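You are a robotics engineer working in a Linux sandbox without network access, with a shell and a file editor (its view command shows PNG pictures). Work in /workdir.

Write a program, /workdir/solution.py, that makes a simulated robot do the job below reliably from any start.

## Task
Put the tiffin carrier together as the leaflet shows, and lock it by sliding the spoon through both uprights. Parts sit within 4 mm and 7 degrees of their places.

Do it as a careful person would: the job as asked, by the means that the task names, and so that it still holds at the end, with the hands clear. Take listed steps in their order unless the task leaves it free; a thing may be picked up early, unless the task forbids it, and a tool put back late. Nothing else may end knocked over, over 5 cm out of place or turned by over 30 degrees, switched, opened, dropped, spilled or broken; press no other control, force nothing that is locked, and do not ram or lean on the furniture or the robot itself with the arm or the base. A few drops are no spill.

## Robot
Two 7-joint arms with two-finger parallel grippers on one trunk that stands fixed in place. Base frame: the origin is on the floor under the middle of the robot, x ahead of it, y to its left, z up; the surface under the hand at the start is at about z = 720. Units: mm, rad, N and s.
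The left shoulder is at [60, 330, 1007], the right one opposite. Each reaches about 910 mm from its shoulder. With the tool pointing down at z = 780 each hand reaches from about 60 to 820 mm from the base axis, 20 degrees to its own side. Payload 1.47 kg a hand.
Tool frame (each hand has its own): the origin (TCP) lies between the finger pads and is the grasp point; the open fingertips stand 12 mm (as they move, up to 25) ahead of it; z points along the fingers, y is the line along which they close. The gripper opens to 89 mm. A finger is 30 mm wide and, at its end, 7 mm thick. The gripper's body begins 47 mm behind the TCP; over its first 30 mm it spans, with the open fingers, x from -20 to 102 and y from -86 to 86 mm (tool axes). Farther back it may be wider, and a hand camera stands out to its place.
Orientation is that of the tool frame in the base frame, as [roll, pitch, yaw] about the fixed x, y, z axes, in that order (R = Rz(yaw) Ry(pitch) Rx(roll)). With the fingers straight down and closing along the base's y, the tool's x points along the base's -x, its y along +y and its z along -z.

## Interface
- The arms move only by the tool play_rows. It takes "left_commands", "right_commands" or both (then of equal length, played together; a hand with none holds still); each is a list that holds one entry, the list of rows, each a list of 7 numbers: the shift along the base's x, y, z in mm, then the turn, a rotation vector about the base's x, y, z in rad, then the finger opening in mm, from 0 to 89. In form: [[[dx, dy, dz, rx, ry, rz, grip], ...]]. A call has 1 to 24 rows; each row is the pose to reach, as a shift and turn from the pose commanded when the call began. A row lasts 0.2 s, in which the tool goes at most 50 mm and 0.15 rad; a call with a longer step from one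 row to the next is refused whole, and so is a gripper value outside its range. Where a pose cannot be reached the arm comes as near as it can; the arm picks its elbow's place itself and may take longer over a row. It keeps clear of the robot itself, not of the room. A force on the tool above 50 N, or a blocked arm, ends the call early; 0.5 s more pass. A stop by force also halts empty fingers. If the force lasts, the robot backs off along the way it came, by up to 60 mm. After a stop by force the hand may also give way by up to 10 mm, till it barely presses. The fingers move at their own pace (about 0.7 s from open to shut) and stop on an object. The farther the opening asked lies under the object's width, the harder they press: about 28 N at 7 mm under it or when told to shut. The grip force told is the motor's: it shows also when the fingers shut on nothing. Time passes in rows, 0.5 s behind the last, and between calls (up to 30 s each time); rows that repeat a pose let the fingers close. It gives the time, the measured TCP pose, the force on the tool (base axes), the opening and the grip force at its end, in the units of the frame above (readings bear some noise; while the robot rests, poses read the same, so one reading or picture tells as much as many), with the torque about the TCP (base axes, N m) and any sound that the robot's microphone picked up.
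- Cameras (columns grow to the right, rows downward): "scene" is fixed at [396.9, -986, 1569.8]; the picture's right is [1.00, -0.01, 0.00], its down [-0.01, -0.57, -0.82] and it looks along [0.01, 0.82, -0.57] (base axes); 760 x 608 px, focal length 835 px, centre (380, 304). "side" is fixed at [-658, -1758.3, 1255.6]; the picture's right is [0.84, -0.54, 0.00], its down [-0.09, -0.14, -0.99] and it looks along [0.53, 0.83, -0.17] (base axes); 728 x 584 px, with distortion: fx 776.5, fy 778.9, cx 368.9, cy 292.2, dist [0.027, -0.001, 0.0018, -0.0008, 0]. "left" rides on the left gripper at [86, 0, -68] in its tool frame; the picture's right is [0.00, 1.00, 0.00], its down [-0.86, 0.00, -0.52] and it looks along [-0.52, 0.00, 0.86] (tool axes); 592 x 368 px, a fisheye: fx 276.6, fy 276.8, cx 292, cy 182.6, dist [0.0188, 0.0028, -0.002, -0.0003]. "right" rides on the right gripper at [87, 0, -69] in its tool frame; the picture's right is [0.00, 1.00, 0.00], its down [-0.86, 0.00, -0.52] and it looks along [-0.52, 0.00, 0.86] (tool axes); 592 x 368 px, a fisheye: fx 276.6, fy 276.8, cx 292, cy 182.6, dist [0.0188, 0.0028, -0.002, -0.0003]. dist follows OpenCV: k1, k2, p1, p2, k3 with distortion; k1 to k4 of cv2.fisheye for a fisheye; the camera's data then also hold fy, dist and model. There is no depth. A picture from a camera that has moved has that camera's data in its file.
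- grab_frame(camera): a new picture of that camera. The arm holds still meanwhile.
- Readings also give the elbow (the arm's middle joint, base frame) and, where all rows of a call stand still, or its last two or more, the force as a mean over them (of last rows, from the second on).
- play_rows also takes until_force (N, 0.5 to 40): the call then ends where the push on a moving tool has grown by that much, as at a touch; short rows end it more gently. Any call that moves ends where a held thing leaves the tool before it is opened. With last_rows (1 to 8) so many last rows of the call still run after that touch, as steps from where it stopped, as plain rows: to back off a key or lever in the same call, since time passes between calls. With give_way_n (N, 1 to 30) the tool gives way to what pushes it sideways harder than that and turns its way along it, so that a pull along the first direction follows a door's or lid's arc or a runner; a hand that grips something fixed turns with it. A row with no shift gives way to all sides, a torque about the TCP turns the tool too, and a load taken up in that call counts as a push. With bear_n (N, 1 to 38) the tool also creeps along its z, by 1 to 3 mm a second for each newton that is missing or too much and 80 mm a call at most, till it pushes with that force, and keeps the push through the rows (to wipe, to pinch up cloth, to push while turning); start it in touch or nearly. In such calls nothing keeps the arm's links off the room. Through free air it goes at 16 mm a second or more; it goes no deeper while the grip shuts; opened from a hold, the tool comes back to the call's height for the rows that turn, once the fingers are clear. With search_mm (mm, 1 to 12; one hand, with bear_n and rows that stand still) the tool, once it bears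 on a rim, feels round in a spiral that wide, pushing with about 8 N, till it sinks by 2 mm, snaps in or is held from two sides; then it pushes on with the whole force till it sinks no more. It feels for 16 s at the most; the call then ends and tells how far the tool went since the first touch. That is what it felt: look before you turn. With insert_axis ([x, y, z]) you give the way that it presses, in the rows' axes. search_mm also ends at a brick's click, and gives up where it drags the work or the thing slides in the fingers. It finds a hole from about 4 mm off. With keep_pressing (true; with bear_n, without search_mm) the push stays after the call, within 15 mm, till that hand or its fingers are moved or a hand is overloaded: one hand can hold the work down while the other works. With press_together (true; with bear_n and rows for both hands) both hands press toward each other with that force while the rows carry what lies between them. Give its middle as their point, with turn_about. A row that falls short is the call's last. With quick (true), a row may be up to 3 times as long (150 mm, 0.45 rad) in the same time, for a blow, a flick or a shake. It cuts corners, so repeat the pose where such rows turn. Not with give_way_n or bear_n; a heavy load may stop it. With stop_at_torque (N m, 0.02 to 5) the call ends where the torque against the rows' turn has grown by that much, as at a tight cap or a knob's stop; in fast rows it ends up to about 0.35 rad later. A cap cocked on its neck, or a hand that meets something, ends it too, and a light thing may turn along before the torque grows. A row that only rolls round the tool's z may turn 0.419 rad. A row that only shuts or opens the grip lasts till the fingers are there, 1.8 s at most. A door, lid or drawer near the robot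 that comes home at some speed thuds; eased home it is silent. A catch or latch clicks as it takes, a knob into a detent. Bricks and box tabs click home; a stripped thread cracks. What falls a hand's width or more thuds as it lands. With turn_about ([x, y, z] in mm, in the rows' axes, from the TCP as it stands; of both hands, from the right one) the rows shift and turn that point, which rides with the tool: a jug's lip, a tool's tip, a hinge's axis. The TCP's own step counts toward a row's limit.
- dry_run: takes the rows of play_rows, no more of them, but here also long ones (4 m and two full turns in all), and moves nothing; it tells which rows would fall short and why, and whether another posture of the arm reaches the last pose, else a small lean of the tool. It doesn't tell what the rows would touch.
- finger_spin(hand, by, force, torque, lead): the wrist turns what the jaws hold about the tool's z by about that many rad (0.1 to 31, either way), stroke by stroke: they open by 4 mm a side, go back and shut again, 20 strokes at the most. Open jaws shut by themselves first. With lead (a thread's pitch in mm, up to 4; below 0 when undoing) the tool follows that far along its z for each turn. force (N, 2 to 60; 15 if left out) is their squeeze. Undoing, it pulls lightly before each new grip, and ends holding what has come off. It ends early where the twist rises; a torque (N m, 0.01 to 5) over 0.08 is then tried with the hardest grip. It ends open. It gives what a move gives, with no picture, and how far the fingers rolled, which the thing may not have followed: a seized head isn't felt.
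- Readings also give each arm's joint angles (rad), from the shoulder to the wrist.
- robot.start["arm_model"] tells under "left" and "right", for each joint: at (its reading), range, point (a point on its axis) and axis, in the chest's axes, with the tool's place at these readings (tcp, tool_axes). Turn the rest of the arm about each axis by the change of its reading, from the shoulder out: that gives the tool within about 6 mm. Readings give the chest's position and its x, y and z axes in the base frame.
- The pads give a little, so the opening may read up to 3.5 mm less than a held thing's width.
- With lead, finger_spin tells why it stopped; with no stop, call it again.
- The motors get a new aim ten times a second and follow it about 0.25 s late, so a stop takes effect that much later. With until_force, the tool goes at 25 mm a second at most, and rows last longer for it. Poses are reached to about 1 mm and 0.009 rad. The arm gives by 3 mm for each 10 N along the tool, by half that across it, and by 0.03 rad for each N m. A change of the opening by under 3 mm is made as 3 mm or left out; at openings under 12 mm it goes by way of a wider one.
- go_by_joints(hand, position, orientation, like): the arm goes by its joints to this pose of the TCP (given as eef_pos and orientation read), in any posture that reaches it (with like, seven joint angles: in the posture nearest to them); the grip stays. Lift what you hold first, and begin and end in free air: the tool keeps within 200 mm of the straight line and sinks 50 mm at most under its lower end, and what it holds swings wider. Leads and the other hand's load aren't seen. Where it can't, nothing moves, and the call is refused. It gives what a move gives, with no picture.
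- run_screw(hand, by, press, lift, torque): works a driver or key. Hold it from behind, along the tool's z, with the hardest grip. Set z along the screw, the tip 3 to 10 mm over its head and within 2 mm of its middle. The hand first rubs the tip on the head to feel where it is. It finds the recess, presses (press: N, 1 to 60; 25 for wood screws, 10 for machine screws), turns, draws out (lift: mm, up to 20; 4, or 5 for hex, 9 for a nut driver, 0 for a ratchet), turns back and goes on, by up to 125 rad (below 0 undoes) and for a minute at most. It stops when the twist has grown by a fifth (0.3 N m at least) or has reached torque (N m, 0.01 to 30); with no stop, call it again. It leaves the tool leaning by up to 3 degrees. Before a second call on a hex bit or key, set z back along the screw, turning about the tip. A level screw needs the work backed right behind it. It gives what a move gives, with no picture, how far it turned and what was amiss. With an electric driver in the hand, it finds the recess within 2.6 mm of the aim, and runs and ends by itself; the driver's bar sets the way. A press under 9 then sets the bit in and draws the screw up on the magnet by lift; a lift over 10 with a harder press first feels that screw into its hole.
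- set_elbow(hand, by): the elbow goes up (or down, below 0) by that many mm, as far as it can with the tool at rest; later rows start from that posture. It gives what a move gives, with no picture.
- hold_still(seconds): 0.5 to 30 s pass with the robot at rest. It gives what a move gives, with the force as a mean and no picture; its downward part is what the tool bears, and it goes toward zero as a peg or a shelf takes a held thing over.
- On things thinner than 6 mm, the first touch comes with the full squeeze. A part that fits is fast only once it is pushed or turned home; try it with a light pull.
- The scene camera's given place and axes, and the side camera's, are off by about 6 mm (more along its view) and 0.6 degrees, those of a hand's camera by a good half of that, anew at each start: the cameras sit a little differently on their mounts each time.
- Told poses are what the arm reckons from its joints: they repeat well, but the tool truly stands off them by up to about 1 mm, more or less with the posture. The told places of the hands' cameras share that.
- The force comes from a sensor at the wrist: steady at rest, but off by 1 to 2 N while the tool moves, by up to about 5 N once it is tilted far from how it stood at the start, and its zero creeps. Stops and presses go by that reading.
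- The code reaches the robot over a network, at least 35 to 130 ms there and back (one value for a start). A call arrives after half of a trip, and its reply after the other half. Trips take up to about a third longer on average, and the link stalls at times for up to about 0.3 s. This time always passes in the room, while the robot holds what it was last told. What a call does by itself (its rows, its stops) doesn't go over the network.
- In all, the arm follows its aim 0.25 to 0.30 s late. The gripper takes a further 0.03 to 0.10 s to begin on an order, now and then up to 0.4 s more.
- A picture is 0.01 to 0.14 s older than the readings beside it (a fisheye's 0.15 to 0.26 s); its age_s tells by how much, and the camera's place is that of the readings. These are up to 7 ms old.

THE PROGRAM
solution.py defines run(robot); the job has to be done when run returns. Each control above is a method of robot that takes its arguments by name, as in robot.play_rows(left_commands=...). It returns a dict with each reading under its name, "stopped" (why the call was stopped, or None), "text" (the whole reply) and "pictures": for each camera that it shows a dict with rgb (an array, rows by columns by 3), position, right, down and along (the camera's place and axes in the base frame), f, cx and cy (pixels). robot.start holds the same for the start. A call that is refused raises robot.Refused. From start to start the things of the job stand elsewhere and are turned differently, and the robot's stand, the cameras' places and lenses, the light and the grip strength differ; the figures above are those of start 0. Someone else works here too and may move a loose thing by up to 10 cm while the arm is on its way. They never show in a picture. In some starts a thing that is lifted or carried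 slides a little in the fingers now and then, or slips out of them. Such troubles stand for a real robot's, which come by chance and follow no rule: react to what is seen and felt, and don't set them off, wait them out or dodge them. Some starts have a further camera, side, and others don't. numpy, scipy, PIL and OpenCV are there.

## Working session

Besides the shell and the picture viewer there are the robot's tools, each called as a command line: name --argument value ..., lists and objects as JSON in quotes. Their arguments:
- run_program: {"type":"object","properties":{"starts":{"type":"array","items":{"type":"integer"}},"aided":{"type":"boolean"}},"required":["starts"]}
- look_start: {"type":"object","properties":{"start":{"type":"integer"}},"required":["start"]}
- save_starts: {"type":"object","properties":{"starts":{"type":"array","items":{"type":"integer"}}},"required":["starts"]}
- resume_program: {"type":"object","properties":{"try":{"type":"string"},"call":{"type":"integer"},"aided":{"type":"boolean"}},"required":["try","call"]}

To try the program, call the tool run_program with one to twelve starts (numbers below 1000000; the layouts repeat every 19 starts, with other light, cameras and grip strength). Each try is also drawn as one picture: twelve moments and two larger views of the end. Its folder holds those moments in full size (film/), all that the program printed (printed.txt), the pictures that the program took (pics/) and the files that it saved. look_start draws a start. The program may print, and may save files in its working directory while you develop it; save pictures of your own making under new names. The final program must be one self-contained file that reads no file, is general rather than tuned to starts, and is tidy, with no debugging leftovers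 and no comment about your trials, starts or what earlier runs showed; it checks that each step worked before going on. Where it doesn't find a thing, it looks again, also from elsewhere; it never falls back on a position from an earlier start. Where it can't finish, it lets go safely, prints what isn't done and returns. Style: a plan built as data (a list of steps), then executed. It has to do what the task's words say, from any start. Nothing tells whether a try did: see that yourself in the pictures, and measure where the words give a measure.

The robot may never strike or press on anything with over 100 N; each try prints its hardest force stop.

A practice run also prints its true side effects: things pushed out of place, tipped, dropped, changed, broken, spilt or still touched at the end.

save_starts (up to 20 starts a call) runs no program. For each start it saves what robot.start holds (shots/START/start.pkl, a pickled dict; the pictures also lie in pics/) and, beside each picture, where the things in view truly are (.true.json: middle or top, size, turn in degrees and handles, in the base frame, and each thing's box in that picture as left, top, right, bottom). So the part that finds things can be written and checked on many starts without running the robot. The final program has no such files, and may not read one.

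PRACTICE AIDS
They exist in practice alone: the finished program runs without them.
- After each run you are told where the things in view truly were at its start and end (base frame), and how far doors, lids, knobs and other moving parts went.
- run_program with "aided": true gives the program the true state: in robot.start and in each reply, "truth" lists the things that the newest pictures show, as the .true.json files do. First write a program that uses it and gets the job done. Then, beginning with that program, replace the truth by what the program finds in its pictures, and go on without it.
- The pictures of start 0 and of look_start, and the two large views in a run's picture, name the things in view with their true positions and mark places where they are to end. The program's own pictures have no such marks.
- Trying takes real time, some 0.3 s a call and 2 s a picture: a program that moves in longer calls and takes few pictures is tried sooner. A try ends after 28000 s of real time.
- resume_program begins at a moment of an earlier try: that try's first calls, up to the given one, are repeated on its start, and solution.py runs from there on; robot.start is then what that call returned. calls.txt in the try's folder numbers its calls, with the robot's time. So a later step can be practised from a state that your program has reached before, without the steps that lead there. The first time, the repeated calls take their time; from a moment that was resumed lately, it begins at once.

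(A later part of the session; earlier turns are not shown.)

```bash
cd /workdir; ls -la --time-style=full-iso runs/011_start*/log.txt; sed -n '/STEP deep/,$p' runs/011_start26/log.txt | grep -v "^[0-9]* [0-9]*s \(check\|align\|hold_still\)" | cut -c1-210
```

```text
-rw-r--r-- 1 agent agent 30043 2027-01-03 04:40:23.314301353 +0000 runs/011_start25/log.txt
-rw-r--r-- 1 agent agent 20463 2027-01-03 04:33:35.894771080 +0000 runs/011_start26/log.txt
-rw-r--r-- 1 agent agent 21669 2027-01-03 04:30:10.416784449 +0000 runs/011_start28/log.txt
18 42s ######## STEP deep tin
19 76s    TRUE deep tin at [329.0 430.0 751.0 -73.0 0.0] [720.0, 782.0] tool [299 -520 1060] w 88.8
20 76s === grasp deep tin left [0.0 -51.0 61.0] [0.00 -0.00 -1.00] twin 0
25 92s spot deep tin [6] True 0.75[0.70 0.77]215 0.74[0.70 0.77]215 [328.8 430.3 720.0] 107.1 err [-0.2 0.3 0.0] yaw 0.1 tilt 0.0/0
28 97s spot deep tin [7] True 0.75[0.76 0.72]196 [329.0 430.4 720.0] 107.0 err [0.0 0.4 0.0] yaw 0.0 tilt 0.0/0
31 101s    TRUE deep tin in tool [0.0 -50.0 30.1 -179.9 0.0] [745.0, 807.0] tool [378 446 806] w 4.8
32 101s hold 8 deep tin kept 0.69[0.69 0.66]195 slid 0.78[0.79 0.76]199 NEW [0.2 -50.8 62.1] [0.2 -0.5 -0.4] w 4.8 err [-0.6 -0.3 -1.0] yaw -0.5 tilt 0.5/0
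34 107s    TRUE deep tin in tool [0.0 -49.7 30.3 179.7 1.0] [939.0, 1003.0] tool [307 126 1001] w 4.8
35 107s hold 9 deep tin kept 0.72[0.73 0.70]197 slid 0.77[0.80 0.72]195  [0.2 -50.8 62.1] [0.2 -0.5 -0.4] w 4.8 err [-1.0 0.0 -0.8] yaw -0.2 tilt 0.3/1
36 110s    TRUE deep tin in tool [-0.5 -49.2 44.0 179.7 1.0] [925.0, 990.0] tool [624 73 1001] w 4.8
37 110s hold 10 deep tin kept 0.15[0.11 0.20]196 slid 0.74[0.76 0.69]199 NEW [-0.3 -49.3 74.1] [-0.3 0.2 -0.4] w 4.8 err [-0.3 -0.6 -0.1] yaw -0.0 tilt 0.9/1
37 110s spot carrier [10] True 0.77[0.72 0.81]181 0.73[0.65 0.81]181 [475.9 148.9 720.0] 78.7 err [1.9 -0.1 -0.0] yaw -1.3 tilt 0.0/0
37 110s spot carrier [9, 10] True 0.65[0.56 0.76]433 [475.3 148.8 720.0] 78.5 err [1.3 -0.2 -0.0] yaw -1.5 tilt 0.0/0
38 115s    TRUE deep tin in tool [0.4 -49.6 43.7 -179.8 0.0] [939.0, 1001.0] tool [524 140 1014] w 4.8
40 116s hold 11 deep tin kept 0.76[0.77 0.73]197 slid 0.76[0.77 0.73]197  [-0.3 -49.3 74.1] [-0.3 0.2 -0.4] w 4.8 err [0.3 0.0 0.6] yaw -0.5 tilt 0.2/0
42 121s    TRUE deep tin in tool [-0.2 -49.6 43.7 179.7 0.0] [876.0, 939.0] tool [524 140 950] w 4.8
43 121s hold 12 deep tin kept 0.72[0.76 0.67]196 slid 0.72[0.75 0.67]195  [-0.3 -49.3 74.1] [-0.3 0.2 -0.4] w 4.8 err [0.1 -0.0 0.5] yaw -0.1 tilt 0.2/0
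48 128s hold 13 deep tin kept 0.69[0.74 0.63]189 slid 0.69[0.74 0.63]188  [-0.3 -49.3 74.1] [-0.3 0.2 -0.4] w 4.8 err [0.2 0.2 0.4] yaw -0.1 tilt 0.2/0
49 134s    TRUE deep tin in tool [-0.0 -48.4 50.4 179.8 1.0] [741.0, 807.0] tool [524 140 824] w 4.8
51 136s hold 14 deep tin kept 0.22[0.13 0.50]147 slid 0.64[0.65 0.62]164 NEW [-0.3 -48.8 81.4] [-1.0 -0.1 0.0] w 4.8 err [-0.2 0.2 -0.5] yaw 0.3 tilt 0.8/0
53 140s play_rows stopped in row 10 (left hand): the force on the tool changed by as muc [] [523.9 140.0 804.4] F [0.00 0.30 0.10] w 4.8
53 140s let go [-0.2 0.2 3.9] TRULY [0.2 -1.0 4.0] yaw 0 tilt 0
54 142s    TRUE deep tin at [475.0 149.0 755.0 -101.0 0.0] [724.0, 786.0] tool [524 140 804] w 36.1
60 150s spot carrier [15, 16] True 0.74[0.73]336 [474.0 149.0 720.0] 79.5 err [0.0 0.0 -0.0] yaw 0.5 tilt 0.0/0
60 150s spot deep tin [15, 16] True 0.65[0.65 0.64]310 [474.3 149.0 723.5] 78.8 err [-0.7 -0.0 -0.5] yaw -0.2 tilt 0.1/0
60 150s home deep tin True [-0.18 0.33 0.01] TRULY [0.2 -1.0 4.0] yaw 0 tilt 0
60 150s PRINT The deep tin is in place.
60 150s ######## STEP medium tin
61 150s === grasp medium tin left [0.0 51.0 51.0] [0.00 -0.00 -1.00] twin 180
62 156s    TRUE medium tin at [381.0 -248.0 746.0 130.0 0.0] [720.0, 772.0] tool [420 -216 1000] w 36.1
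65 164s spot medium tin [17] True 0.67[0.66 0.67]215 0.61[0.66 0.55]215 [381.2 -248.2 720.0] 129.3 err [0.2 -0.2 -0.0] yaw -0.7 tilt 0.0/0
68 170s spot medium tin [18] True 0.72[0.72 0.71]200 [381.2 -248.7 720.0] 129.4 err [0.2 -0.7 0.0] yaw -0.6 tilt 0.0/0
71 174s    TRUE medium tin in tool [0.0 49.6 25.0 -179.5 0.0] [745.0, 797.0] tool [420 -216 796] w 4.8
72 174s hold 19 medium tin kept 0.78[0.81 0.73]195 slid 0.79[0.82 0.74]195 NEW [0.1 49.7 50.5] [0.1 -0.1 0.1] w 4.8 err [-0.0 -0.1 0.5] yaw -0.4 tilt 0.1/0
73 177s play_rows stopped in row 10 (left hand): the held thing left the tool; the comma ['heard: thud'] [420.5 -216.0 999.9] F [-0.40 0.40 -0.10] w 0.0
73 177s    TRUE medium tin in tool [6.6 84.7 252.2 -167.5 2.0] [720.0, 777.0] tool [420 -216 1000] w 0.0
73 177s PRINT Setback: the medium tin has left the fingers.
74 178s    TRUE medium tin at [355.0 -277.0 746.0 149.0 0.0] [720.0, 772.0] tool [420 -216 1000] w 36.1
79 183s spot medium tin [20, 21] False 0.13[0.12 0.12]334 [382.2 -247.9 720.0] -50.4 err [27.2 29.1 0.0] yaw -19.4 tilt 0.0/0
79 183s spot medium tin [20, 21] True 0.63[0.66 0.59]324 0.16[0.17 0.13]262 [354.1 -277.4 720.0] -31.7 err [-0.9 -0.4 0.0] yaw -0.7 tilt 0.0/0
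79 183s home medium tin False [-59.79 442.95 1.20] TRULY [-440.9 35.5 0.0] yaw 70 tilt 0
80 183s === grasp medium tin left [0.0 51.0 51.0] [0.00 -0.00 -1.00] twin 0
84 197s spot medium tin [22] True 0.55[0.65 0.45]215 0.44[0.46 0.41]217 [354.9 -276.7 720.0] -32.5 err [-0.1 0.3 0.0] yaw -1.5 tilt 0.0/0
87 202s spot medium tin [23] True 0.74[0.76 0.70]200 [355.1 -276.8 720.0] -30.9 err [0.1 0.2 0.0] yaw 0.1 tilt 0.0/0
90 206s    TRUE medium tin in tool [0.2 49.1 25.4 179.9 0.0] [745.0, 797.0] tool [381 -233 797] w 4.8
91 206s hold 24 medium tin kept 0.77[0.80 0.73]195 slid 0.78[0.80 0.73]195 NEW [0.1 49.6 50.8] [0.1 -0.1 0.3] w 4.8 err [-0.4 -0.5 0.6] yaw 0.4 tilt 0.3/0
93 214s    TRUE medium tin in tool [-0.3 49.4 31.9 179.8 0.0] [941.0, 994.0] tool [406 111 1000] w 4.8
94 214s hold 25 medium tin kept 0.29[0.19 0.49]194 slid 0.77[0.75 0.77]197 NEW [-0.0 49.5 57.8] [0.3 -0.1 0.3] w 4.8 err [0.3 0.1 0.1] yaw 0.4 tilt 0.4/0
96 217s hold 26 medium tin kept 0.70[0.74 0.64]197 slid 0.70[0.74 0.64]197  [-0.0 49.5 57.8] [0.3 -0.1 0.3] w 4.8 err [-0.2 0.4 0.5] yaw 0.4 tilt 0.4/0
96 217s spot carrier [26] True 0.76[0.75 0.75]339 0.76[0.75 0.75]339 [474.3 149.2 720.0] 79.1 err [0.2 0.2 -0.0] yaw 0.1 tilt 0.0/0
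96 217s spot carrier [25, 26] True 0.68[0.65 0.69]531 [474.5 149.1 720.0] 79.0 err [0.5 0.1 -0.0] yaw -0.0 tilt 0.0/0
99 225s hold 27 medium tin kept 0.77[0.76 0.76]197 slid 0.77[0.76 0.75]197  [-0.0 49.5 57.8] [0.3 -0.1 0.3] w 4.8 err [0.3 -0.2 0.5] yaw 0.3 tilt 0.1/0
101 229s hold 28 medium tin kept 0.74[0.75 0.72]196 slid 0.74[0.75 0.72]196  [-0.0 49.5 57.8] [0.3 -0.1 0.3] w 4.8 err [-0.0 -0.0 -0.0] yaw 0.3 tilt 0.1/0
105 235s hold 29 medium tin kept 0.71[0.76 0.66]187 slid 0.71[0.75 0.66]187  [-0.0 49.5 57.8] [0.3 -0.1 0.3] w 4.8 err [-0.0 -0.1 0.4] yaw 0.3 tilt 0.1/0
107 240s hold 30 medium tin kept 0.64[0.71 0.57]151 slid 0.64[0.72 0.57]152  [-0.0 49.5 57.8] [0.3 -0.1 0.3] w 4.8 err [-0.1 -0.1 0.8] yaw 0.3 tilt 0.1/0
108 243s play_rows stopped in row 9 (left hand): the force on the tool changed by as much [] [425.4 158.3 837.8] F [-0.20 0.10 -0.30] w 4.8
108 243s let go [-0.4 -0.1 60.2] TRULY [0.0 0.0 60.0] yaw 0 tilt 0
109 244s    TRUE medium tin at [474.0 149.0 806.0 -101.0 0.0] [780.0, 832.0] tool [425 158 838] w 36.1
115 252s spot carrier [31, 32] True 0.67[0.67 0.65]432 [474.6 149.2 720.0] 78.7 err [0.6 0.2 0.0] yaw -0.3 tilt 0.0/0
115 252s spot medium tin [31, 32] True 0.67[0.70 0.62]354 [474.0 149.0 779.7] 79.0 err [-0.1 -0.0 -0.3] yaw -0.0 tilt 0.2/0
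115 252s home medium tin True [-0.12 0.89 0.01] TRULY [0.0 0.0 60.0] yaw 0 tilt 0
115 252s PRINT The medium tin is in place.
115 252s ######## STEP shallow tin
116 252s === grasp shallow tin left [0.0 -51.0 41.0] [0.00 -0.00 -1.00] twin 0
117 257s    TRUE shallow tin at [557.0 501.0 741.0 -93.0 0.0] [720.0, 762.0] tool [609 498 1000] w 36.1
120 266s spot shallow tin [33] True 0.67[0.64 0.67]212 0.59[0.63 0.53]213 [557.0 500.4 720.0] 87.3 err [0.0 -0.6 0.0] yaw 0.3 tilt 0.0/0
123 272s spot shallow tin [34] True 0.68[0.71 0.64]197 [557.2 500.4 720.0] 87.2 err [0.2 -0.6 0.0] yaw 0.2 tilt 0.0/0
126 276s    TRUE shallow tin in tool [-0.3 -49.5 20.5 179.8 0.0] [745.0, 787.0] tool [608 498 787] w 4.8
127 276s hold 35 shallow tin kept 0.70[0.66 0.72]199 slid 0.70[0.67 0.72]199 NEW [0.3 -49.7 41.5] [-0.4 -0.5 -0.2] w 4.8 err [-0.3 0.4 -0.0] yaw -0.0 tilt 0.6/0
129 284s    TRUE shallow tin in tool [-0.5 -49.4 20.0 -179.5 0.0] [958.0, 1001.0] tool [631 274 1000] w 4.8
131 287s hold 36 shallow tin kept 0.74[0.77 0.70]199 slid 0.74[0.77 0.69]199  [0.3 -49.7 41.5] [-0.4 -0.5 -0.2] w 4.8 err [-0.1 -0.3 0.4] yaw -0.6 tilt 0.3/1
133 291s hold 37 shallow tin kept 0.67[0.74 0.60]199 slid 0.67[0.74 0.60]198  [0.3 -49.7 41.5] [-0.4 -0.5 -0.2] w 4.8 err [-0.0 -0.6 0.0] yaw -0.5 tilt 0.2/1
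133 291s spot carrier [37] True 0.67[0.68 0.64]340 0.67[0.68 0.64]340 [474.5 148.8 720.0] 78.9 err [0.5 -0.2 -0.0] yaw -0.1 tilt 0.0/0
133 291s spot carrier [36, 37] True 0.69[0.68 0.68]765 [474.0 149.0 720.0] 79.1 err [-0.0 0.0 0.0] yaw 0.1 tilt 0.0/0
134 298s    TRUE shallow tin in tool [-0.3 -49.8 20.6 179.8 0.0] [958.0, 1002.0] tool [425 159 1000] w 4.8
135 300s    TRUE shallow tin in tool [0.1 -49.8 22.9 179.8 1.0] [928.0, 971.0] tool [425 158 972] w 4.8
136 300s hold 38 shallow tin kept 0.33[0.32 0.32]199 slid 0.76[0.75 0.75]198 NEW [0.3 -49.5 44.1] [-0.5 -0.4 0.1] w 4.8 err [-0.1 -0.1 -0.2] yaw 0.3 tilt 0.2/1
137 302s    TRUE shallow tin in tool [-0.0 -49.3 29.2 179.8 1.0] [924.0, 968.0] tool [425 159 975] w 4.8
139 304s hold 39 shallow tin kept 0.28[0.21 0.37]197 slid 0.74[0.75 0.71]196 NEW [0.3 -49.4 50.0] [-0.6 -0.2 0.2] w 4.8 err [0.2 -0.2 -0.0] yaw 0.4 tilt 0.3/1
144 312s hold 40 shallow tin kept 0.70[0.75 0.64]187 slid 0.70[0.75 0.64]188  [0.3 -49.4 50.0] [-0.6 -0.2 0.2] w 4.8 err [-0.4 0.1 -0.1] yaw 0.4 tilt 0.1/0
146 316s hold 41 shallow tin kept 0.67[0.75 0.59]156 slid 0.68[0.75 0.61]156  [0.3 -49.4 50.0] [-0.6 -0.2 0.2] w 4.8 err [0.4 0.3 -0.3] yaw 0.4 tilt 0.1/0
147 319s play_rows stopped in row 10 (left hand): the force on the tool changed by as muc [] [425.5 158.7 875.6] F [0.30 0.60 -0.10] w 4.8
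147 319s let go [0.3 -0.3 106.2] TRULY [0.2 -1.0 106.0] yaw 0 tilt 0
148 320s    TRUE shallow tin at [474.0 149.0 847.0 79.0 0.0] [826.0, 868.0] tool [426 159 876] w 36.1
154 328s spot carrier [42, 43] True 0.61[0.70 0.52]550 [474.2 149.0 720.0] 78.2 err [0.2 0.0 0.0] yaw -0.8 tilt 0.0/0
154 328s spot shallow tin [42, 43] True 0.59[0.60 0.56]384 [474.9 149.2 824.9] -100.6 err [0.5 0.3 -1.1] yaw 0.4 tilt 1.0/0
154 328s home shallow tin True [-0.82 2.04 0.05] TRULY [0.0 0.0 106.0] yaw 0 tilt 0
154 328s PRINT The shallow tin is in place.
154 328s ######## STEP lid
155 328s === grasp lid left [0.0 0.0 35.5] [0.00 -0.00 -1.00] twin 0
156 335s    TRUE lid at [345.0 -50.0 733.0 -65.0 0.0] [720.0, 746.0] tool [344 -51 1000] w 45.9
159 343s spot lid [44] True 0.74[0.73 0.72]126 0.74[0.73 0.72]126 [344.8 -50.3 720.0] 0.5 err [-0.2 -0.3 0.0] yaw 0.0 tilt 0.0/0
162 348s spot lid [45] True 0.67[0.68 0.64]110 [345.0 -50.2 720.0] 0.3 err [0.0 -0.2 0.0] yaw -0.0 tilt 0.0/0
165 352s play_rows stopped in row 4 (left hand): the held thing left the tool; the comman [] [345.1 -50.2 780.7] F [-0.30 0.50 -0.40] w 0.0
165 352s    TRUE lid in tool [-0.0 -0.3 47.7 -63.5 0.0] [720.0, 746.0] tool [345 -50 781] w 0.0
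165 352s PRINT Setback: the lid has left the fingers.
166 354s    TRUE lid at [345.0 -50.0 733.0 -63.0 0.0] [720.0, 746.0] tool [345 -50 781] w 45.9
171 360s spot lid [46, 47] True 0.78[0.77 0.77]135 [344.3 -50.4 720.0] 0.8 err [-0.7 -0.4 0.0] yaw -0.0 tilt 0.0/0
171 360s home lid False [-141.80 237.47 0.00] TRULY [-220.0 88.7 0.0] yaw 38 tilt 0
172 360s === grasp lid left [0.0 0.0 35.5] [0.00 -0.00 -1.00] twin 0
176 374s spot lid [48] True 0.70[0.71 0.66]126 0.69[0.71 0.65]126 [344.6 -49.5 720.0] 0.9 err [-0.4 0.5 0.0] yaw -0.0 tilt 0.0/0
179 378s spot lid [49] True 0.64[0.63 0.63]110 [345.0 -49.2 720.0] 0.7 err [0.0 0.8 0.0] yaw 0.0 tilt 0.0/0
182 382s    TRUE lid in tool [-0.1 0.2 22.0 -63.7 0.0] [745.0, 771.0] tool [345 -49 780] w 21.6
183 382s hold 50 lid kept 0.61[0.75 0.50]115 slid 0.61[0.76 0.49]115 NEW [0.1 0.1 34.0] [0.1 -0.1 -0.1] w 21.6 err [0.2 0.1 1.0] yaw -0.0 tilt 0.2/0
187 392s hold 51 lid kept 0.65[0.69 0.59]115 slid 0.64[0.70 0.58]115  [0.1 0.1 34.0] [0.1 -0.1 -0.1] w 21.6 err [-0.3 -0.7 1.5] yaw 0.0 tilt 0.2/0
188 395s    TRUE lid in tool [1.5 -0.1 24.2 -63.1 2.0] [960.0, 992.0] tool [349 251 1000] w 21.6
189 395s hold 52 lid kept 0.19[0.22 0.16]115 slid 0.70[0.79 0.60]113 NEW [2.7 -0.7 36.4] [2.7 0.6 -3.0] w 21.6 err [-0.9 -1.0 0.7] yaw 0.0 tilt 2.5/2
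189 395s spot carrier [52] True 0.63[0.68 0.56]502 0.62[0.68 0.56]503 [474.6 148.3 720.0] 79.1 err [0.6 -0.7 0.0] yaw 0.1 tilt 0.0/0
189 395s spot carrier [51, 52] True 0.61[0.64 0.57]932 [474.4 148.7 720.0] 79.3 err [0.4 -0.3 0.0] yaw 0.3 tilt 0.0/0
190 404s    TRUE lid in tool [2.3 0.3 24.5 -63.4 0.0] [963.0, 989.0] tool [478 150 1000] w 21.6
192 407s hold 53 lid kept 0.67[0.72 0.60]113 slid 0.66[0.72 0.60]116  [2.7 -0.7 36.4] [2.7 0.6 -3.0] w 21.6 err [0.0 -0.4 0.7] yaw 0.0 tilt 0.2/0
195 410s hold 54 lid kept 0.66[0.70 0.61]113 slid 0.65[0.69 0.60]116  [2.7 -0.7 36.4] [2.7 0.6 -3.0] w 21.6 err [-0.9 -1.2 0.5] yaw -0.0 tilt 0.1/0
199 416s hold 55 lid kept 0.67[0.72 0.61]114 slid 0.67[0.72 0.61]116  [2.7 -0.7 36.4] [2.7 0.6 -3.0] w 21.6 err [-0.7 -0.9 0.5] yaw -0.0 tilt 0.1/0
201 419s hold 56 lid kept 0.67[0.72 0.61]103 slid 0.67[0.73 0.61]104  [2.7 -0.7 36.4] [2.7 0.6 -3.0] w 21.6 err [-0.2 -1.0 0.6] yaw -0.0 tilt 0.1/0
202 422s play_rows stopped in row 9 (left hand): the force on the tool changed by as much [] [476.4 150.5 899.2] F [0.00 0.40 0.50] w 21.6
202 422s let go [-0.2 0.2 142.8] TRULY [0.0 0.0 142.0] yaw -90 tilt 0
203 424s    TRUE lid at [474.0 149.0 875.0 169.0 0.0] [862.0, 888.0] tool [476 150 899] w 46.5
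209 431s spot carrier [57, 58] True 0.57[0.59 0.54]503 [474.4 149.1 720.0] 78.9 err [0.4 0.1 0.0] yaw -0.1 tilt 0.0/0
209 431s spot lid [57, 58] True 0.77[0.74 0.78]228 [474.3 149.3 862.4] -131.2 err [0.3 0.4 0.4] yaw 0.0 tilt 0.2/0
209 431s home lid True [0.61 0.13 0.00] TRULY [0.0 0.0 142.0] yaw -90 tilt 0
209 431s PRINT The lid is in place.
209 431s ######## STEP handle
210 435s    TRUE handle at [572.0 -143.0 756.0 -133.0 0.0] [720.0, 793.0] tool [301 560 1060] w 46.5
211 435s === grasp handle right [0.0 0.0 76.0] [0.00 -0.00 -1.00] twin 0
215 446s spot handle [59] True 0.66[0.68 0.62]316 0.41[0.48 0.35]311 [571.4 -143.6 720.0] 46.7 err [-0.6 -0.6 0.3] yaw -0.3 tilt 0.0/0
218 451s spot handle [60] True 0.65[0.65 0.64]362 [571.5 -143.6 720.0] 46.6 err [-0.5 -0.6 0.3] yaw -0.4 tilt 0.0/0
221 455s    TRUE handle in tool [0.3 0.8 39.1 -179.5 0.0] [745.0, 818.0] tool [571 -144 821] w 15.7
222 455s hold 61 handle kept 0.54[0.58 0.48]247 slid 0.55[0.57 0.51]246 NEW [-0.1 0.5 76.2] [-0.4 0.1 0.2] w 15.7 err [-0.7 0.1 -0.8] yaw -0.3 tilt 0.2/0
223 458s play_rows stopped in row 7 (right hand): the held thing left the tool; the comma ['heard: thud'] [570.8 -143.8 973.5] F [0.30 0.30 -0.20] w 0.0
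223 458s    TRUE handle in tool [15.8 54.1 221.4 176.5 121.0] [703.0, 800.0] tool [571 -144 974] w 0.0
223 458s PRINT Setback: the handle has left the fingers.
224 459s    TRUE handle at [610.0 -154.0 735.0 -140.0 104.0] [707.0, 763.0] tool [571 -144 974] w 43.7
229 465s spot handle [62, 63] False 0.13[0.14 0.11]433 [571.1 -144.0 720.0] 46.7 err [-38.9 10.0 21.3] yaw 6.7 tilt 0.0/104
229 465s spot handle [62, 63] False 0.28[0.21 0.36]292 0.22[0.24 0.19]344 [571.1 -144.0 720.0] 46.7 err [-38.9 10.0 21.3] yaw 6.7 tilt 0.0/104
247 511s spot carrier [64, 65, 66, 67, 68, 69] True 0.57[0.58 0.55]1002 0.57[0.58 0.55]1002 [474.4 148.5 720.0] 79.3 err [0.4 -0.5 -0.0] yaw 0.3 tilt 0.0/0
247 511s spot handle [64, 65, 66, 67, 68, 69] False 0.24[0.22 0.24]497 0.23[0.19 0.27]454 [571.1 -144.0 720.0] 46.7 err [-38.9 10.0 21.3] yaw 6.7 tilt 0.0/104
265 586s spot carrier [70, 71, 72, 73, 74, 75] True 0.62[0.65 0.57]1468 0.62[0.65 0.57]1468 [474.2 148.6 720.0] 79.3 err [0.2 -0.4 0.0] yaw 0.3 tilt 0.0/0
265 586s spot handle [70, 71, 72, 73, 74, 75] False 0.26[0.25 0.26]470 0.23[0.21 0.22]609 [571.1 -144.0 720.0] 46.7 err [-38.9 10.0 21.3] yaw 6.7 tilt 0.0/104
265 586s PRINT Stopping: the handle cannot be found. Not done: handle, spoon.
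266 619s cpu 155
```

View /workdir/runs/011_start26/film.png

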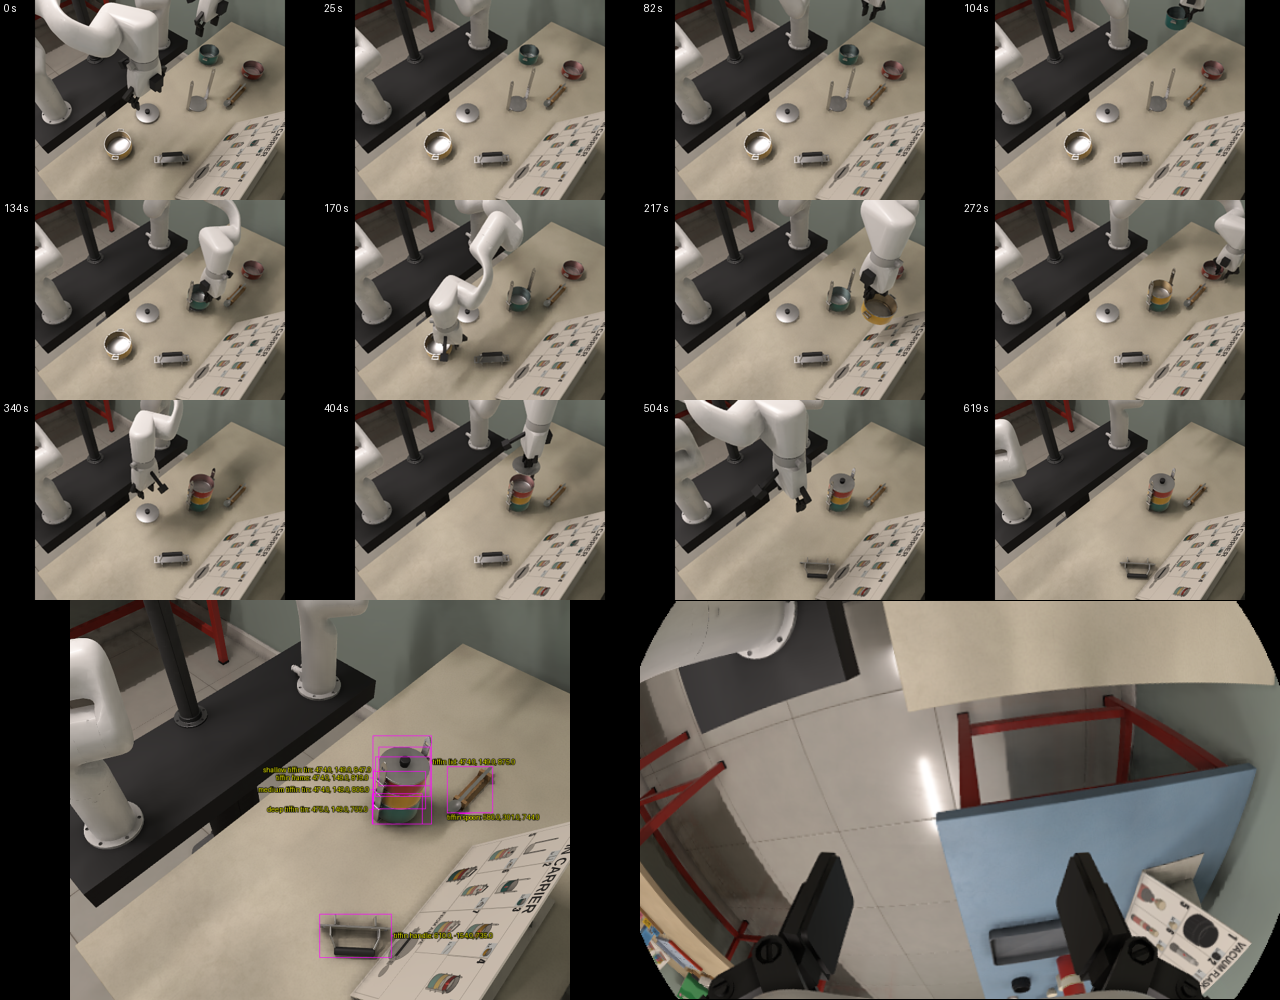

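```bash
cd /workdir && grep -n "TRUE\|PRINT\|heard" runs/011_start28/log.txt | cut -c1-170 | sed -n '1,60p'; echo; sed -n '/STEP spoon/,$p' runs/011_start28/log.txt | cut -c1-210
```

```text
17:20 75s    TRUE deep tin at [426.0 137.0 751.0 -147.0 0.0] [720.0, 782.0] tool [453 94 1000] w 35.9
20:29 92s    TRUE deep tin in tool [-1.5 -50.4 30.1 180.0 0.0] [745.0, 807.0] tool [455 94 806] w 4.8
22:32 98s    TRUE deep tin in tool [0.3 -49.9 30.0 -179.8 0.0] [939.0, 1002.0] tool [397 -78 1000] w 4.8
24:34 101s    TRUE deep tin in tool [0.6 -50.3 30.2 179.7 0.0] [939.0, 1002.0] tool [617 -198 1000] w 4.8
39:45 121s    TRUE deep tin in tool [0.8 -50.7 30.1 -179.7 0.0] [748.0, 811.0] tool [608 -148 810] w 4.8
40:46 123s    TRUE deep tin in tool [0.1 -50.1 35.5 -179.8 0.0] [724.0, 787.0] tool [608 -148 790] w 4.8
43:48 125s    TRUE deep tin in tool [0.7 -50.2 35.6 179.7 1.0] [729.0, 792.0] tool [608 -147 795] w 4.8
46:50 129s    TRUE deep tin at [558.0 -147.0 755.0 -90.0 0.0] [724.0, 786.0] tool [608 -148 790] w 35.9
51:56 137s PRINT The deep tin is in place.
54:58 141s    TRUE medium tin at [617.0 -327.0 746.0 62.0 0.0] [720.0, 772.0] tool [662 -352 1000] w 35.9
57:67 158s    TRUE medium tin in tool [0.3 -50.8 24.6 0.4 0.0] [745.0, 797.0] tool [662 -352 796] w 4.8
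59:70 164s    TRUE medium tin in tool [0.6 -50.1 26.7 0.2 1.0] [946.0, 1000.0] tool [618 -198 1000] w 4.8
61:72 166s    TRUE medium tin in tool [0.1 -49.6 32.5 0.3 1.0] [940.0, 994.0] tool [398 -199 1000] w 4.8
80:87 194s    TRUE medium tin at [558.0 -147.0 806.0 90.0 0.0] [780.0, 832.0] tool [608 -147 839] w 35.9
85:93 203s PRINT The medium tin is in place.
87:94 206s    TRUE shallow tin at [616.0 391.0 741.0 -154.0 0.0] [720.0, 762.0] tool [300 -520 1060] w 35.9
91:105 229s    TRUE shallow tin in tool [-0.6 -50.0 20.6 179.8 0.0] [745.0, 788.0] tool [638 345 787] w 4.8
93:108 237s    TRUE shallow tin in tool [0.6 -50.0 22.7 -179.3 1.0] [955.0, 999.0] tool [566 -114 1000] w 4.8
113:125 268s    TRUE shallow tin at [556.0 -149.0 847.0 90.0 0.0] [826.0, 868.0] tool [507 -149 869] w 35.9
118:131 275s PRINT The shallow tin is in place.
120:132 283s    TRUE lid at [413.0 -38.0 733.0 -172.0 0.0] [720.0, 746.0] tool [300 561 1060] w 35.9
124:143 304s    TRUE lid in tool [-0.9 -0.7 22.5 -173.2 0.0] [745.0, 771.0] tool [415 -39 780] w 21.5
131:151 323s    TRUE lid in tool [0.2 -0.7 24.5 -172.2 2.0] [924.0, 955.0] tool [557 -148 964] w 21.5
145:162 340s    TRUE lid in tool [-0.4 -1.1 24.5 -171.8 0.0] [862.0, 888.0] tool [556 -147 900] w 21.5
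147:163 342s    TRUE lid at [557.0 -148.0 875.0 156.0 0.0] [862.0, 888.0] tool [556 -147 900] w 46.2
152:169 349s PRINT The lid is in place.
155:171 354s    TRUE handle at [586.0 -4.0 756.0 57.0 0.0] [720.0, 793.0] tool [587 -4 999] w 43.3
158:180 370s    TRUE handle in tool [0.5 -0.6 40.4 -0.0 0.0] [745.0, 818.0] tool [586 -5 821] w 15.5
160:183 376s    TRUE handle in tool [1.5 2.1 39.8 -0.1 3.0] [943.0, 1019.0] tool [710 -202 1021] w 15.5
166:187 390s    TRUE handle in tool [1.8 1.8 38.8 0.3 1.0] [943.0, 1018.0] tool [558 -149 1020] w 15.5
179:197 407s    TRUE handle at [557.0 -147.0 907.0 90.0 0.0] [871.0, 944.0] tool [558 -149 947] w 43.7
184:203 415s PRINT The handle is in place.
187:205 421s    TRUE spoon at [630.0 201.0 744.0 -90.0 0.0] [741.0, 747.0] tool [593 65 1000] w 46.2
190:215 441s    TRUE spoon in tool [-71.4 1.9 34.6 0.5 0.0] [766.0, 772.0] tool [631 124 786] w 26.6
192:217 444s    TRUE spoon in tool [-71.0 1.7 35.6 0.5 3.0] [976.0, 988.0] tool [618 114 1000] w 26.6
193:218 447s play_rows stopped in row 10 (right hand): the held thing left the tool; the comm ['heard: thud'] [667.6 -158.3 1001.2] F [-0.10 0.30 -0.40] w 0.0
194:218 447s    TRUE spoon in tool [133.2 -1.6 254.6 11.3 180.0] [720.0, 726.0] tool [668 -158 1001] w 0.0
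195:218 447s PRINT Setback: the spoon has left the fingers.
196:219 448s    TRUE spoon at [671.0 -230.0 723.0 -79.0 180.0] [720.0, 726.0] tool [667 -159 1001] w 45.9
204:228 462s PRINT Setback: the spoon is not where it was.
209:233 469s PRINT Stopping: the spoon cannot be reached. Not done: spoon.

203 415s ######## STEP spoon
204 415s === grasp spoon right [79.4 0.0 14.9] [-0.24 -0.00 -0.97] twin 0
205 421s    TRUE spoon at [630.0 201.0 744.0 -90.0 0.0] [741.0, 747.0] tool [593 65 1000] w 46.2
209 431s spot spoon [60] True 0.68[0.85 0.74 0.52]124 0.68[0.85 0.74 0.52]124 [631.6 201.4 745.6] -90.2 err [1.6 0.4 0.0] yaw -0.2 tilt 0.0/0
212 437s spot spoon [61] True 0.44[0.73 0.58 0.25]100 [631.6 202.8 745.6] -90.3 err [1.6 1.8 0.0] yaw -0.3 tilt 0.0/0
215 441s    TRUE spoon in tool [-71.4 1.9 34.6 0.5 0.0] [766.0, 772.0] tool [631 124 786] w 26.6
216 441s hold 62 spoon kept 0.80[0.85 0.71 0.83]90 slid 0.81[0.86 0.73 0.82]90 NEW [-72.6 0.6 31.7] [-0.4 -13.3 0.4] w 26.6 err [1.3 0.5 1.5] yaw -0.0 tilt 0.3/0
217 444s    TRUE spoon in tool [-71.0 1.7 35.6 0.5 3.0] [976.0, 988.0] tool [618 114 1000] w 26.6
218 447s play_rows stopped in row 10 (right hand): the held thing left the tool; the comm ['heard: thud'] [667.6 -158.3 1001.2] F [-0.10 0.30 -0.40] w 0.0
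218 447s    TRUE spoon in tool [133.2 -1.6 254.6 11.3 180.0] [720.0, 726.0] tool [668 -158 1001] w 0.0
218 447s PRINT Setback: the spoon has left the fingers.
219 448s    TRUE spoon at [671.0 -230.0 723.0 -79.0 180.0] [720.0, 726.0] tool [667 -159 1001] w 45.9
224 454s spot carrier [63, 64] True 0.53[0.54 0.51]948 [556.0 -148.0 720.0] 89.8 err [-1.0 0.0 0.0] yaw -0.2 tilt 0.0/0
224 454s align 0.57[0.56]95 [556.0 -148.0] 89.8 err [-1.0 0.0 0.0] yaw -0.2 tilt 0.0/0
224 454s spot spoon [63, 64] False 0.08[0.09 0.22 0.04]252 [667.7 -80.3 745.6] -89.9 err [-3.3 149.7 21.0] yaw -10.9 tilt 0.0/180
224 454s spot spoon [63, 64] True 0.38[0.26 0.65]115 0.33[0.26 0.41]139 [555.3 -171.6 897.1] -86.5 err [-115.8 58.1 172.6] yaw -7.5 tilt 10.8/180
224 454s home spoon False [5.72 1.67 0.20] TRULY [82.0 114.0 4.6] yaw 11 tilt 180
225 454s === grasp spoon right [79.4 0.0 14.9] [-0.24 -0.00 -0.97] twin 0
228 462s spot spoon [65] True 0.66[0.65 0.86 0.52]119 0.36[0.21 0.38 0.78]62 [672.3 -232.5 723.0] -80.2 err [1.3 -2.5 -1.6] yaw -1.2 tilt 0.0/180
228 462s PRINT Setback: the spoon is not where it was.
233 469s spot carrier [66, 67] True 0.51[0.54 0.46]924 [556.7 -147.4 720.0] 89.8 err [-0.3 0.6 0.0] yaw -0.2 tilt 0.0/0
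233 469s align 0.51[0.49 0.52]166 [557.2 -147.5] 89.5 err [0.2 0.5 0.0] yaw -0.5 tilt 0.0/0
233 469s spot spoon [66, 67] True 0.62[0.62 0.88 0.46]234 [672.1 -231.7 723.0] -79.8 err [1.1 -1.7 -1.6] yaw -0.8 tilt 0.0/180
233 469s home spoon False [65.28 207.85 0.19] TRULY [82.0 114.0 4.6] yaw 11 tilt 180
233 469s PRINT Stopping: the spoon cannot be reached. Not done: spoon.
235 477s cpu 102
```

```bash
cd /workdir && grep  "TRUE\|PRINT\|heard\|=== " runs/011_start25/log.txt | cut -c1-150 | sed -n '1,42p'; echo; sed -n '/STEP spoon/,$p' runs/011_start25/log.txt | cut -c1-210 | head -75
```

```text
19 75s    TRUE deep tin at [570.0 419.0 751.0 15.0 0.0] [720.0, 782.0] tool [300 -520 1060] w 88.8
20 75s === grasp deep tin left [0.0 -51.0 61.0] [0.00 -0.00 -1.00] twin 0
30 96s    TRUE deep tin in tool [-0.4 -49.1 31.0 0.5 0.0] [744.0, 807.0] tool [584 371 806] w 4.8
50 132s    TRUE deep tin at [541.0 225.0 755.0 -43.0 0.0] [724.0, 786.0] tool [508 189 786] w 36.0
56 140s PRINT The deep tin is in place.
57 144s    TRUE medium tin at [646.0 -301.0 746.0 -47.0 0.0] [720.0, 772.0] tool [299 560 1060] w 36.0
58 144s === grasp medium tin right [0.0 -51.0 51.0] [0.00 -0.00 -1.00] twin 0
68 165s    TRUE medium tin in tool [0.4 -49.5 25.1 179.7 0.0] [745.0, 797.0] tool [683 -266 796] w 4.8
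76 183s    TRUE medium tin in tool [-0.0 -49.8 25.6 -179.8 0.0] [949.0, 1001.0] tool [500 180 1000] w 4.8
81 190s    TRUE medium tin in tool [0.2 -49.6 25.4 179.7 0.0] [886.0, 938.0] tool [507 189 937] w 4.8
89 205s    TRUE medium tin at [540.0 226.0 806.0 137.0 0.0] [780.0, 832.0] tool [507 189 831] w 36.0
95 212s PRINT The medium tin is in place.
96 217s    TRUE shallow tin at [878.0 177.0 741.0 -108.0 0.0] [720.0, 762.0] tool [300 -521 1060] w 36.0
97 217s === grasp shallow tin left [0.0 -51.0 41.0] [0.00 0.30 -0.96] twin 180
106 237s    TRUE shallow tin at [880.0 176.0 754.0 -108.0 17.0] [719.0, 790.0] tool [829 194 760] w 4.8
107 239s    TRUE shallow tin in tool [1.8 -49.3 21.5 0.1 17.0] [745.0, 816.0] tool [830 193 786] w 4.8
110 246s    TRUE shallow tin in tool [0.6 -48.8 21.2 -0.6 1.0] [957.0, 1000.0] tool [613 377 1000] w 4.8
126 276s    TRUE shallow tin at [541.0 224.0 847.0 -42.0 0.0] [826.0, 868.0] tool [508 188 868] w 36.0
132 283s PRINT The shallow tin is in place.
133 283s === grasp lid left [0.0 0.0 35.5] [0.00 -0.00 -1.00] twin 0
134 289s    TRUE lid at [506.0 -26.0 733.0 84.0 0.0] [720.0, 746.0] tool [505 -26 1000] w 46.1
143 307s    TRUE lid in tool [0.4 0.0 23.5 83.7 0.0] [744.0, 770.0] tool [506 -25 780] w 21.6
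162 342s    TRUE lid at [541.0 225.0 875.0 71.0 0.0] [862.0, 888.0] tool [542 225 898] w 46.4
168 349s PRINT The lid is in place.
169 349s === grasp handle left [0.0 0.0 76.0] [0.00 -0.00 -1.00] twin 180
170 353s    TRUE handle at [664.0 61.0 756.0 -19.0 0.0] [720.0, 793.0] tool [664 62 1000] w 43.2
179 369s    TRUE handle in tool [0.0 0.8 39.9 0.0 0.0] [745.0, 818.0] tool [664 62 821] w 15.7
196 406s    TRUE handle at [540.0 225.0 907.0 -45.0 0.0] [871.0, 944.0] tool [540 226 947] w 44.5
202 414s PRINT The handle is in place.
203 414s === grasp spoon left [79.4 0.0 14.9] [-0.24 -0.00 -0.97] twin 0
204 417s    TRUE spoon at [730.0 251.0 744.0 -90.0 0.0] [741.0, 747.0] tool [700 180 999] w 44.5
213 435s    TRUE spoon in tool [-72.1 -0.1 35.1 -0.4 0.0] [766.0, 772.0] tool [730 173 786] w 26.9
216 440s PRINT Setback: the left arm did not get there (out of reach).
219 445s PRINT Setback: the left arm did not get there (out of reach).
222 449s PRINT Setback: the left arm did not get there (out of reach).
225 454s PRINT Setback: the left arm did not get there (out of reach).
228 462s    TRUE spoon in tool [-74.0 -0.2 35.5 0.0 1.0] [979.0, 986.0] tool [652 312 1000] w 26.9
239 495s    TRUE spoon in tool [-72.5 -1.1 36.4 -1.1 8.0] [874.0, 900.0] tool [369 389 912] w 26.9
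241 498s PRINT Setback: the spoon has met an upright.
257 540s PRINT Setback: the spoon has met an upright.
264 552s PRINT Setback: the carrier is not where it was.
279 602s PRINT Setback: the spoon has met an upright.

202 414s ######## STEP spoon
203 414s === grasp spoon left [79.4 0.0 14.9] [-0.24 -0.00 -0.97] twin 0
204 417s    TRUE spoon at [730.0 251.0 744.0 -90.0 0.0] [741.0, 747.0] tool [700 180 999] w 44.5
207 426s spot spoon [60] True 0.77[0.87 0.74 0.70]121 0.77[0.87 0.74 0.70]121 [730.6 251.8 745.6] -89.9 err [0.6 0.8 0.0] yaw 0.1 tilt 0.0/0
210 431s spot spoon [61] True 0.79[0.83 0.80 0.73]99 [730.2 252.6 745.6] -89.9 err [0.2 1.6 0.0] yaw 0.1 tilt 0.0/0
213 435s    TRUE spoon in tool [-72.1 -0.1 35.1 -0.4 0.0] [766.0, 772.0] tool [730 173 786] w 26.9
214 435s hold 62 spoon kept 0.81[0.85 0.78 0.79]89 slid 0.81[0.85 0.77 0.79]89 NEW [-73.2 0.1 33.3] [-0.1 -13.5 0.0] w 26.9 err [-0.1 0.7 0.4] yaw 0.4 tilt 0.3/0
216 440s play_rows  ['left hand out of reach, approached as far as the arm can: row 3 (row 3: the arm is stretch'] [700.3 185.6 999.9] F [-0.20 -0.20 -0.10] w 26.9
216 440s PRINT Setback: the left arm did not get there (out of reach).
219 445s play_rows  ['left hand out of reach, approached as far as the arm can: row 4 (row 4: the arm is stretch'] [691.7 196.3 999.2] F [0.20 -0.10 -0.60] w 26.9
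219 445s PRINT Setback: the left arm did not get there (out of reach).
222 449s play_rows  ['left hand out of reach, approached as far as the arm can: row 4 (row 4: the arm is stretch'] [683.0 206.7 998.6] F [0.00 0.10 -0.50] w 26.9
222 449s PRINT Setback: the left arm did not get there (out of reach).
225 454s play_rows  ['left hand out of reach, approached as far as the arm can: row 4 (row 4: the arm is stretch'] [675.5 218.9 999.2] F [0.10 0.10 -0.50] w 26.9
225 454s PRINT Setback: the left arm did not get there (out of reach).
228 462s    TRUE spoon in tool [-74.0 -0.2 35.5 0.0 1.0] [979.0, 986.0] tool [652 312 1000] w 26.9
230 464s hold 63 spoon kept 0.44[0.74 0.81 0.22]89 slid 0.40[0.38 0.40]77  [-73.2 0.1 33.3] [-0.1 -13.5 0.0] w 26.9 err [-0.0 0.5 1.0] yaw -0.2 tilt 0.3/0
232 468s hold 64 spoon kept 0.76[0.72 0.78 0.75]89 slid 0.77[0.72 0.79 0.77]89  [-73.2 0.1 33.3] [-0.1 -13.5 0.0] w 26.9 err [1.0 0.7 1.4] yaw 0.0 tilt 0.1/1
232 468s spot carrier [64] True 0.56[0.59 0.51]762 0.56[0.59 0.51]762 [542.0 226.3 720.0] 136.1 err [1.0 1.3 0.0] yaw -0.9 tilt 0.0/0
232 468s spot carrier [63, 64] True 0.55[0.56 0.52]1526 [541.3 226.0 720.0] 136.2 err [0.3 1.0 0.0] yaw -0.8 tilt 0.0/0
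232 468s align 0.34[0.23 0.57]254 [541.4 225.9] 136.4 err [0.4 0.9 0.0] yaw -0.6 tilt 0.0/0
235 487s hold 65 spoon kept 0.67[0.67 0.81 0.54]89 slid 0.72[0.66 0.80 0.68]90  [-73.2 0.1 33.3] [-0.1 -13.5 0.0] w 26.9 err [0.0 1.2 1.1] yaw 0.5 tilt 0.1/1
235 487s check 65 0.51[0.55 0.46]204 [0.9 -1.5]
235 487s align 0.49[0.42 0.55]315 [541.3 225.8] 136.7 err [0.3 0.9 0.0] yaw -0.3 tilt 0.0/0
238 490s hold 66 spoon kept 0.25[0.65 0.81 0.10]89 slid 0.51[0.56 0.46]93 NEW [-74.3 0.0 25.2] [-5.7 -8.7 -1.1] w 26.9 err [-0.3 1.0 9.1] yaw -0.2 tilt 7.4/1
238 490s check 66 0.52[0.52 0.49]206 [0.9 -1.1]
238 490s align 0.52[0.48 0.55]387 [541.3 225.8] 136.7 err [0.3 0.8 0.0] yaw -0.3 tilt 0.0/0
239 495s    TRUE spoon in tool [-72.5 -1.1 36.4 -1.1 8.0] [874.0, 900.0] tool [369 389 912] w 26.9
240 496s hold_still  [] [368.7 388.9 911.6] F [-0.30 -0.20 -0.20] w 26.9
241 498s play_rows stopped in row 8 (left hand): the force on the tool changed by as much [] [374.6 384.1 911.6] F [-0.70 0.30 -0.50] w 26.9
241 498s PRINT Setback: the spoon has met an upright.
246 507s hold 67 spoon kept 0.49[0.45 0.51]94 slid 0.50[0.58 0.52 0.41]103  [-74.3 0.0 25.2] [-5.7 -8.7 -1.1] w 26.9 err [1.4 1.4 9.5] yaw -0.3 tilt 0.3/8
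248 510s hold 68 spoon kept 0.54[0.61 0.46]94 slid 0.54[0.62 0.46]93  [-74.3 0.0 25.2] [-5.7 -8.7 -1.1] w 26.9 err [0.9 1.7 9.7] yaw -0.3 tilt 0.3/8
248 510s spot carrier [68] True 0.52[0.66 0.41]698 0.52[0.51 0.50]683 [543.2 223.0 720.0] 135.3 err [1.2 -0.0 0.0] yaw -1.7 tilt 0.0/0
248 510s spot carrier [67, 68] True 0.50[0.65 0.39]1295 [543.4 223.1 720.0] 135.6 err [1.4 0.1 0.0] yaw -1.4 tilt 0.0/0
248 510s align 0.64[0.63]95 [543.4 223.1] 135.6 err [1.4 0.1 0.0] yaw -1.4 tilt 0.0/0
251 529s hold 69 spoon kept 0.46[0.46 0.44]94 slid 0.46[0.49 0.43]86  [-74.3 0.0 25.2] [-5.7 -8.7 -1.1] w 26.9 err [0.5 1.7 10.4] yaw -0.3 tilt 0.3/9
251 529s check 69 0.58[0.57 0.57]137 [-0.1 -0.6]
251 529s align 0.64[0.63]109 [543.4 223.1] 135.6 err [1.4 0.1 0.0] yaw -1.4 tilt 0.0/0
253 532s hold 70 spoon kept 0.42[0.44 0.38]94 slid 0.51[0.52 0.45 0.55]94  [-74.3 0.0 25.2] [-5.7 -8.7 -1.1] w 26.9 err [1.0 1.9 9.9] yaw -0.3 tilt 0.3/9
253 532s check 70 0.54[0.56 0.51]149 [-0.5 0.6]
253 532s align 0.62[0.61]128 [542.3 224.0] 136.5 err [0.3 1.0 0.0] yaw -0.5 tilt 0.0/0
255 536s hold_still  [] [370.6 386.7 911.6] F [-0.30 -0.20 -0.30] w 26.9
257 540s hold_still  [] [383.1 374.9 911.8] F [-1.20 0.90 -0.50] w 26.9
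257 540s PRINT Setback: the spoon has met an upright.
262 549s hold 71 spoon kept 0.46[0.40 0.50]94 slid 0.52[0.56 0.54 0.44]102  [-74.3 0.0 25.2] [-5.7 -8.7 -1.1] w 26.9 err [1.7 1.6 9.5] yaw -0.3 tilt 0.3/9
264 552s hold 72 spoon kept 0.52[0.58 0.45]94 slid 0.51[0.59 0.44]92  [-74.3 0.0 25.2] [-5.7 -8.7 -1.1] w 26.9 err [0.9 2.1 10.3] yaw -0.3 tilt 0.1/9
264 552s spot carrier [72] True 0.54[0.66 0.44]782 0.28[0.35 0.22]676 [551.6 215.3 720.0] 136.2 err [1.6 -0.7 0.0] yaw -0.8 tilt 0.0/0
264 552s spot carrier [71, 72] True 0.50[0.63 0.40]1501 [551.5 215.5 720.0] 136.2 err [1.5 -0.5 0.0] yaw -0.8 tilt 0.0/0
264 552s PRINT Setback: the carrier is not where it was.
268 570s hold 73 spoon kept 0.51[0.62 0.43]94 slid 0.43[0.50 0.36]86  [-74.3 0.0 25.2] [-5.7 -8.7 -1.1] w 26.9 err [1.2 1.9 10.6] yaw 0.3 tilt 0.1/9
270 573s hold 74 spoon kept 0.42[0.36 0.47]94 slid 0.42[0.36 0.48]82  [-74.3 0.0 25.2] [-5.7 -8.7 -1.1] w 26.9 err [1.1 1.8 10.7] yaw 0.3 tilt 0.1/9
270 573s spot carrier [74] True 0.46[0.62 0.35]571 0.46[0.63 0.35]574 [552.0 215.9 720.0] 136.6 err [2.0 -0.1 0.0] yaw -0.4 tilt 0.0/0
270 573s spot carrier [73, 74] True 0.48[0.60 0.39]1222 [551.8 215.6 720.0] 136.2 err [1.8 -0.4 0.0] yaw -0.8 tilt 0.0/0
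270 573s align 0.66[0.65]86 [551.8 215.6] 136.2 err [1.8 -0.4 0.0] yaw -0.8 tilt 0.0/0
273 591s hold 75 spoon kept 0.39[0.34 0.43]94 slid 0.43[0.51 0.35]79  [-74.3 0.0 25.2] [-5.7 -8.7 -1.1] w 26.9 err [1.2 1.4 10.8] yaw 0.4 tilt 0.1/9
273 591s check 75 0.60[0.59 0.59]136 [-0.2 -0.3]
273 591s align 0.65[0.64]104 [551.8 215.6] 136.2 err [1.8 -0.4 0.0] yaw -0.8 tilt 0.0/0
275 594s hold 76 spoon kept 0.40[0.38 0.39]93 slid 0.46[0.43 0.35 0.66]100  [-74.3 0.0 25.2] [-5.7 -8.7 -1.1] w 26.9 err [1.5 1.3 10.9] yaw 0.4 tilt 0.1/9
275 594s check 76 0.55[0.54 0.53]150 [-0.2 0.0]
275 594s align 0.63[0.62]125 [550.5 216.7] 137.1 err [0.5 0.7 0.0] yaw 0.1 tilt 0.0/0
277 598s hold_still  [] [377.0 378.7 911.6] F [-0.40 -0.10 0.10] w 26.9
279 602s hold_still  [] [390.5 366.2 911.5] F [-1.20 1.10 0.10] w 26.9
279 602s PRINT Setback: the spoon has met an upright.
284 612s hold 77 spoon kept 0.46[0.46 0.45]95 slid 0.53[0.54 0.50 0.53]102  [-74.3 0.0 25.2] [-5.7 -8.7 -1.1] w 26.9 err [1.6 0.7 11.2] yaw 0.1 tilt 0.3/9
286 615s hold 78 spoon kept 0.49[0.54 0.44]94 slid 0.50[0.52 0.47]92  [-74.3 0.0 25.2] [-5.7 -8.7 -1.1] w 26.9 err [1.4 1.1 10.3] yaw 0.1 tilt 0.2/9
286 615s spot carrier [78] True 0.54[0.67 0.44]776 0.28[0.32 0.24]677 [561.2 209.3 720.0] 136.1 err [2.2 1.3 0.0] yaw -0.9 tilt 0.0/0
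286 615s spot carrier [77, 78] True 0.50[0.60 0.41]1510 [560.9 208.9 720.0] 136.4 err [1.9 0.9 -0.0] yaw -0.6 tilt 0.0/0
286 615s PRINT Setback: the carrier is not where it was.
289 634s    TRUE spoon in tool [-72.2 -0.8 38.3 -1.7 9.0] [958.0, 989.0] tool [705 294 1000] w 26.9
290 634s hold 79 spoon kept 0.52[0.60 0.45]94 slid 0.45[0.44 0.44]87  [-74.3 0.0 25.2] [-5.7 -8.7 -1.1] w 26.9 err [1.5 1.5 11.5] yaw 0.1 tilt 0.2/9
292 637s hold 80 spoon kept 0.40[0.34 0.45]94 slid 0.40[0.49 0.51 0.27]94  [-74.3 0.0 25.2] [-5.7 -8.7 -1.1] w 26.9 err [1.7 0.9 11.4] yaw 0.1 tilt 0.2/9
292 637s spot carrier [80] True 0.47[0.65 0.36]561 0.47[0.65 0.35]561 [561.3 208.3 720.0] 136.5 err [2.3 0.3 -0.0] yaw -0.5 tilt 0.0/0
292 637s spot carrier [79, 80] True 0.50[0.64 0.40]1241 [561.0 208.2 720.0] 136.3 err [2.0 0.2 0.0] yaw -0.7 tilt 0.0/0
292 637s align 0.68[0.67]89 [561.0 208.2] 136.3 err [2.0 0.2 0.0] yaw -0.7 tilt 0.0/0
```

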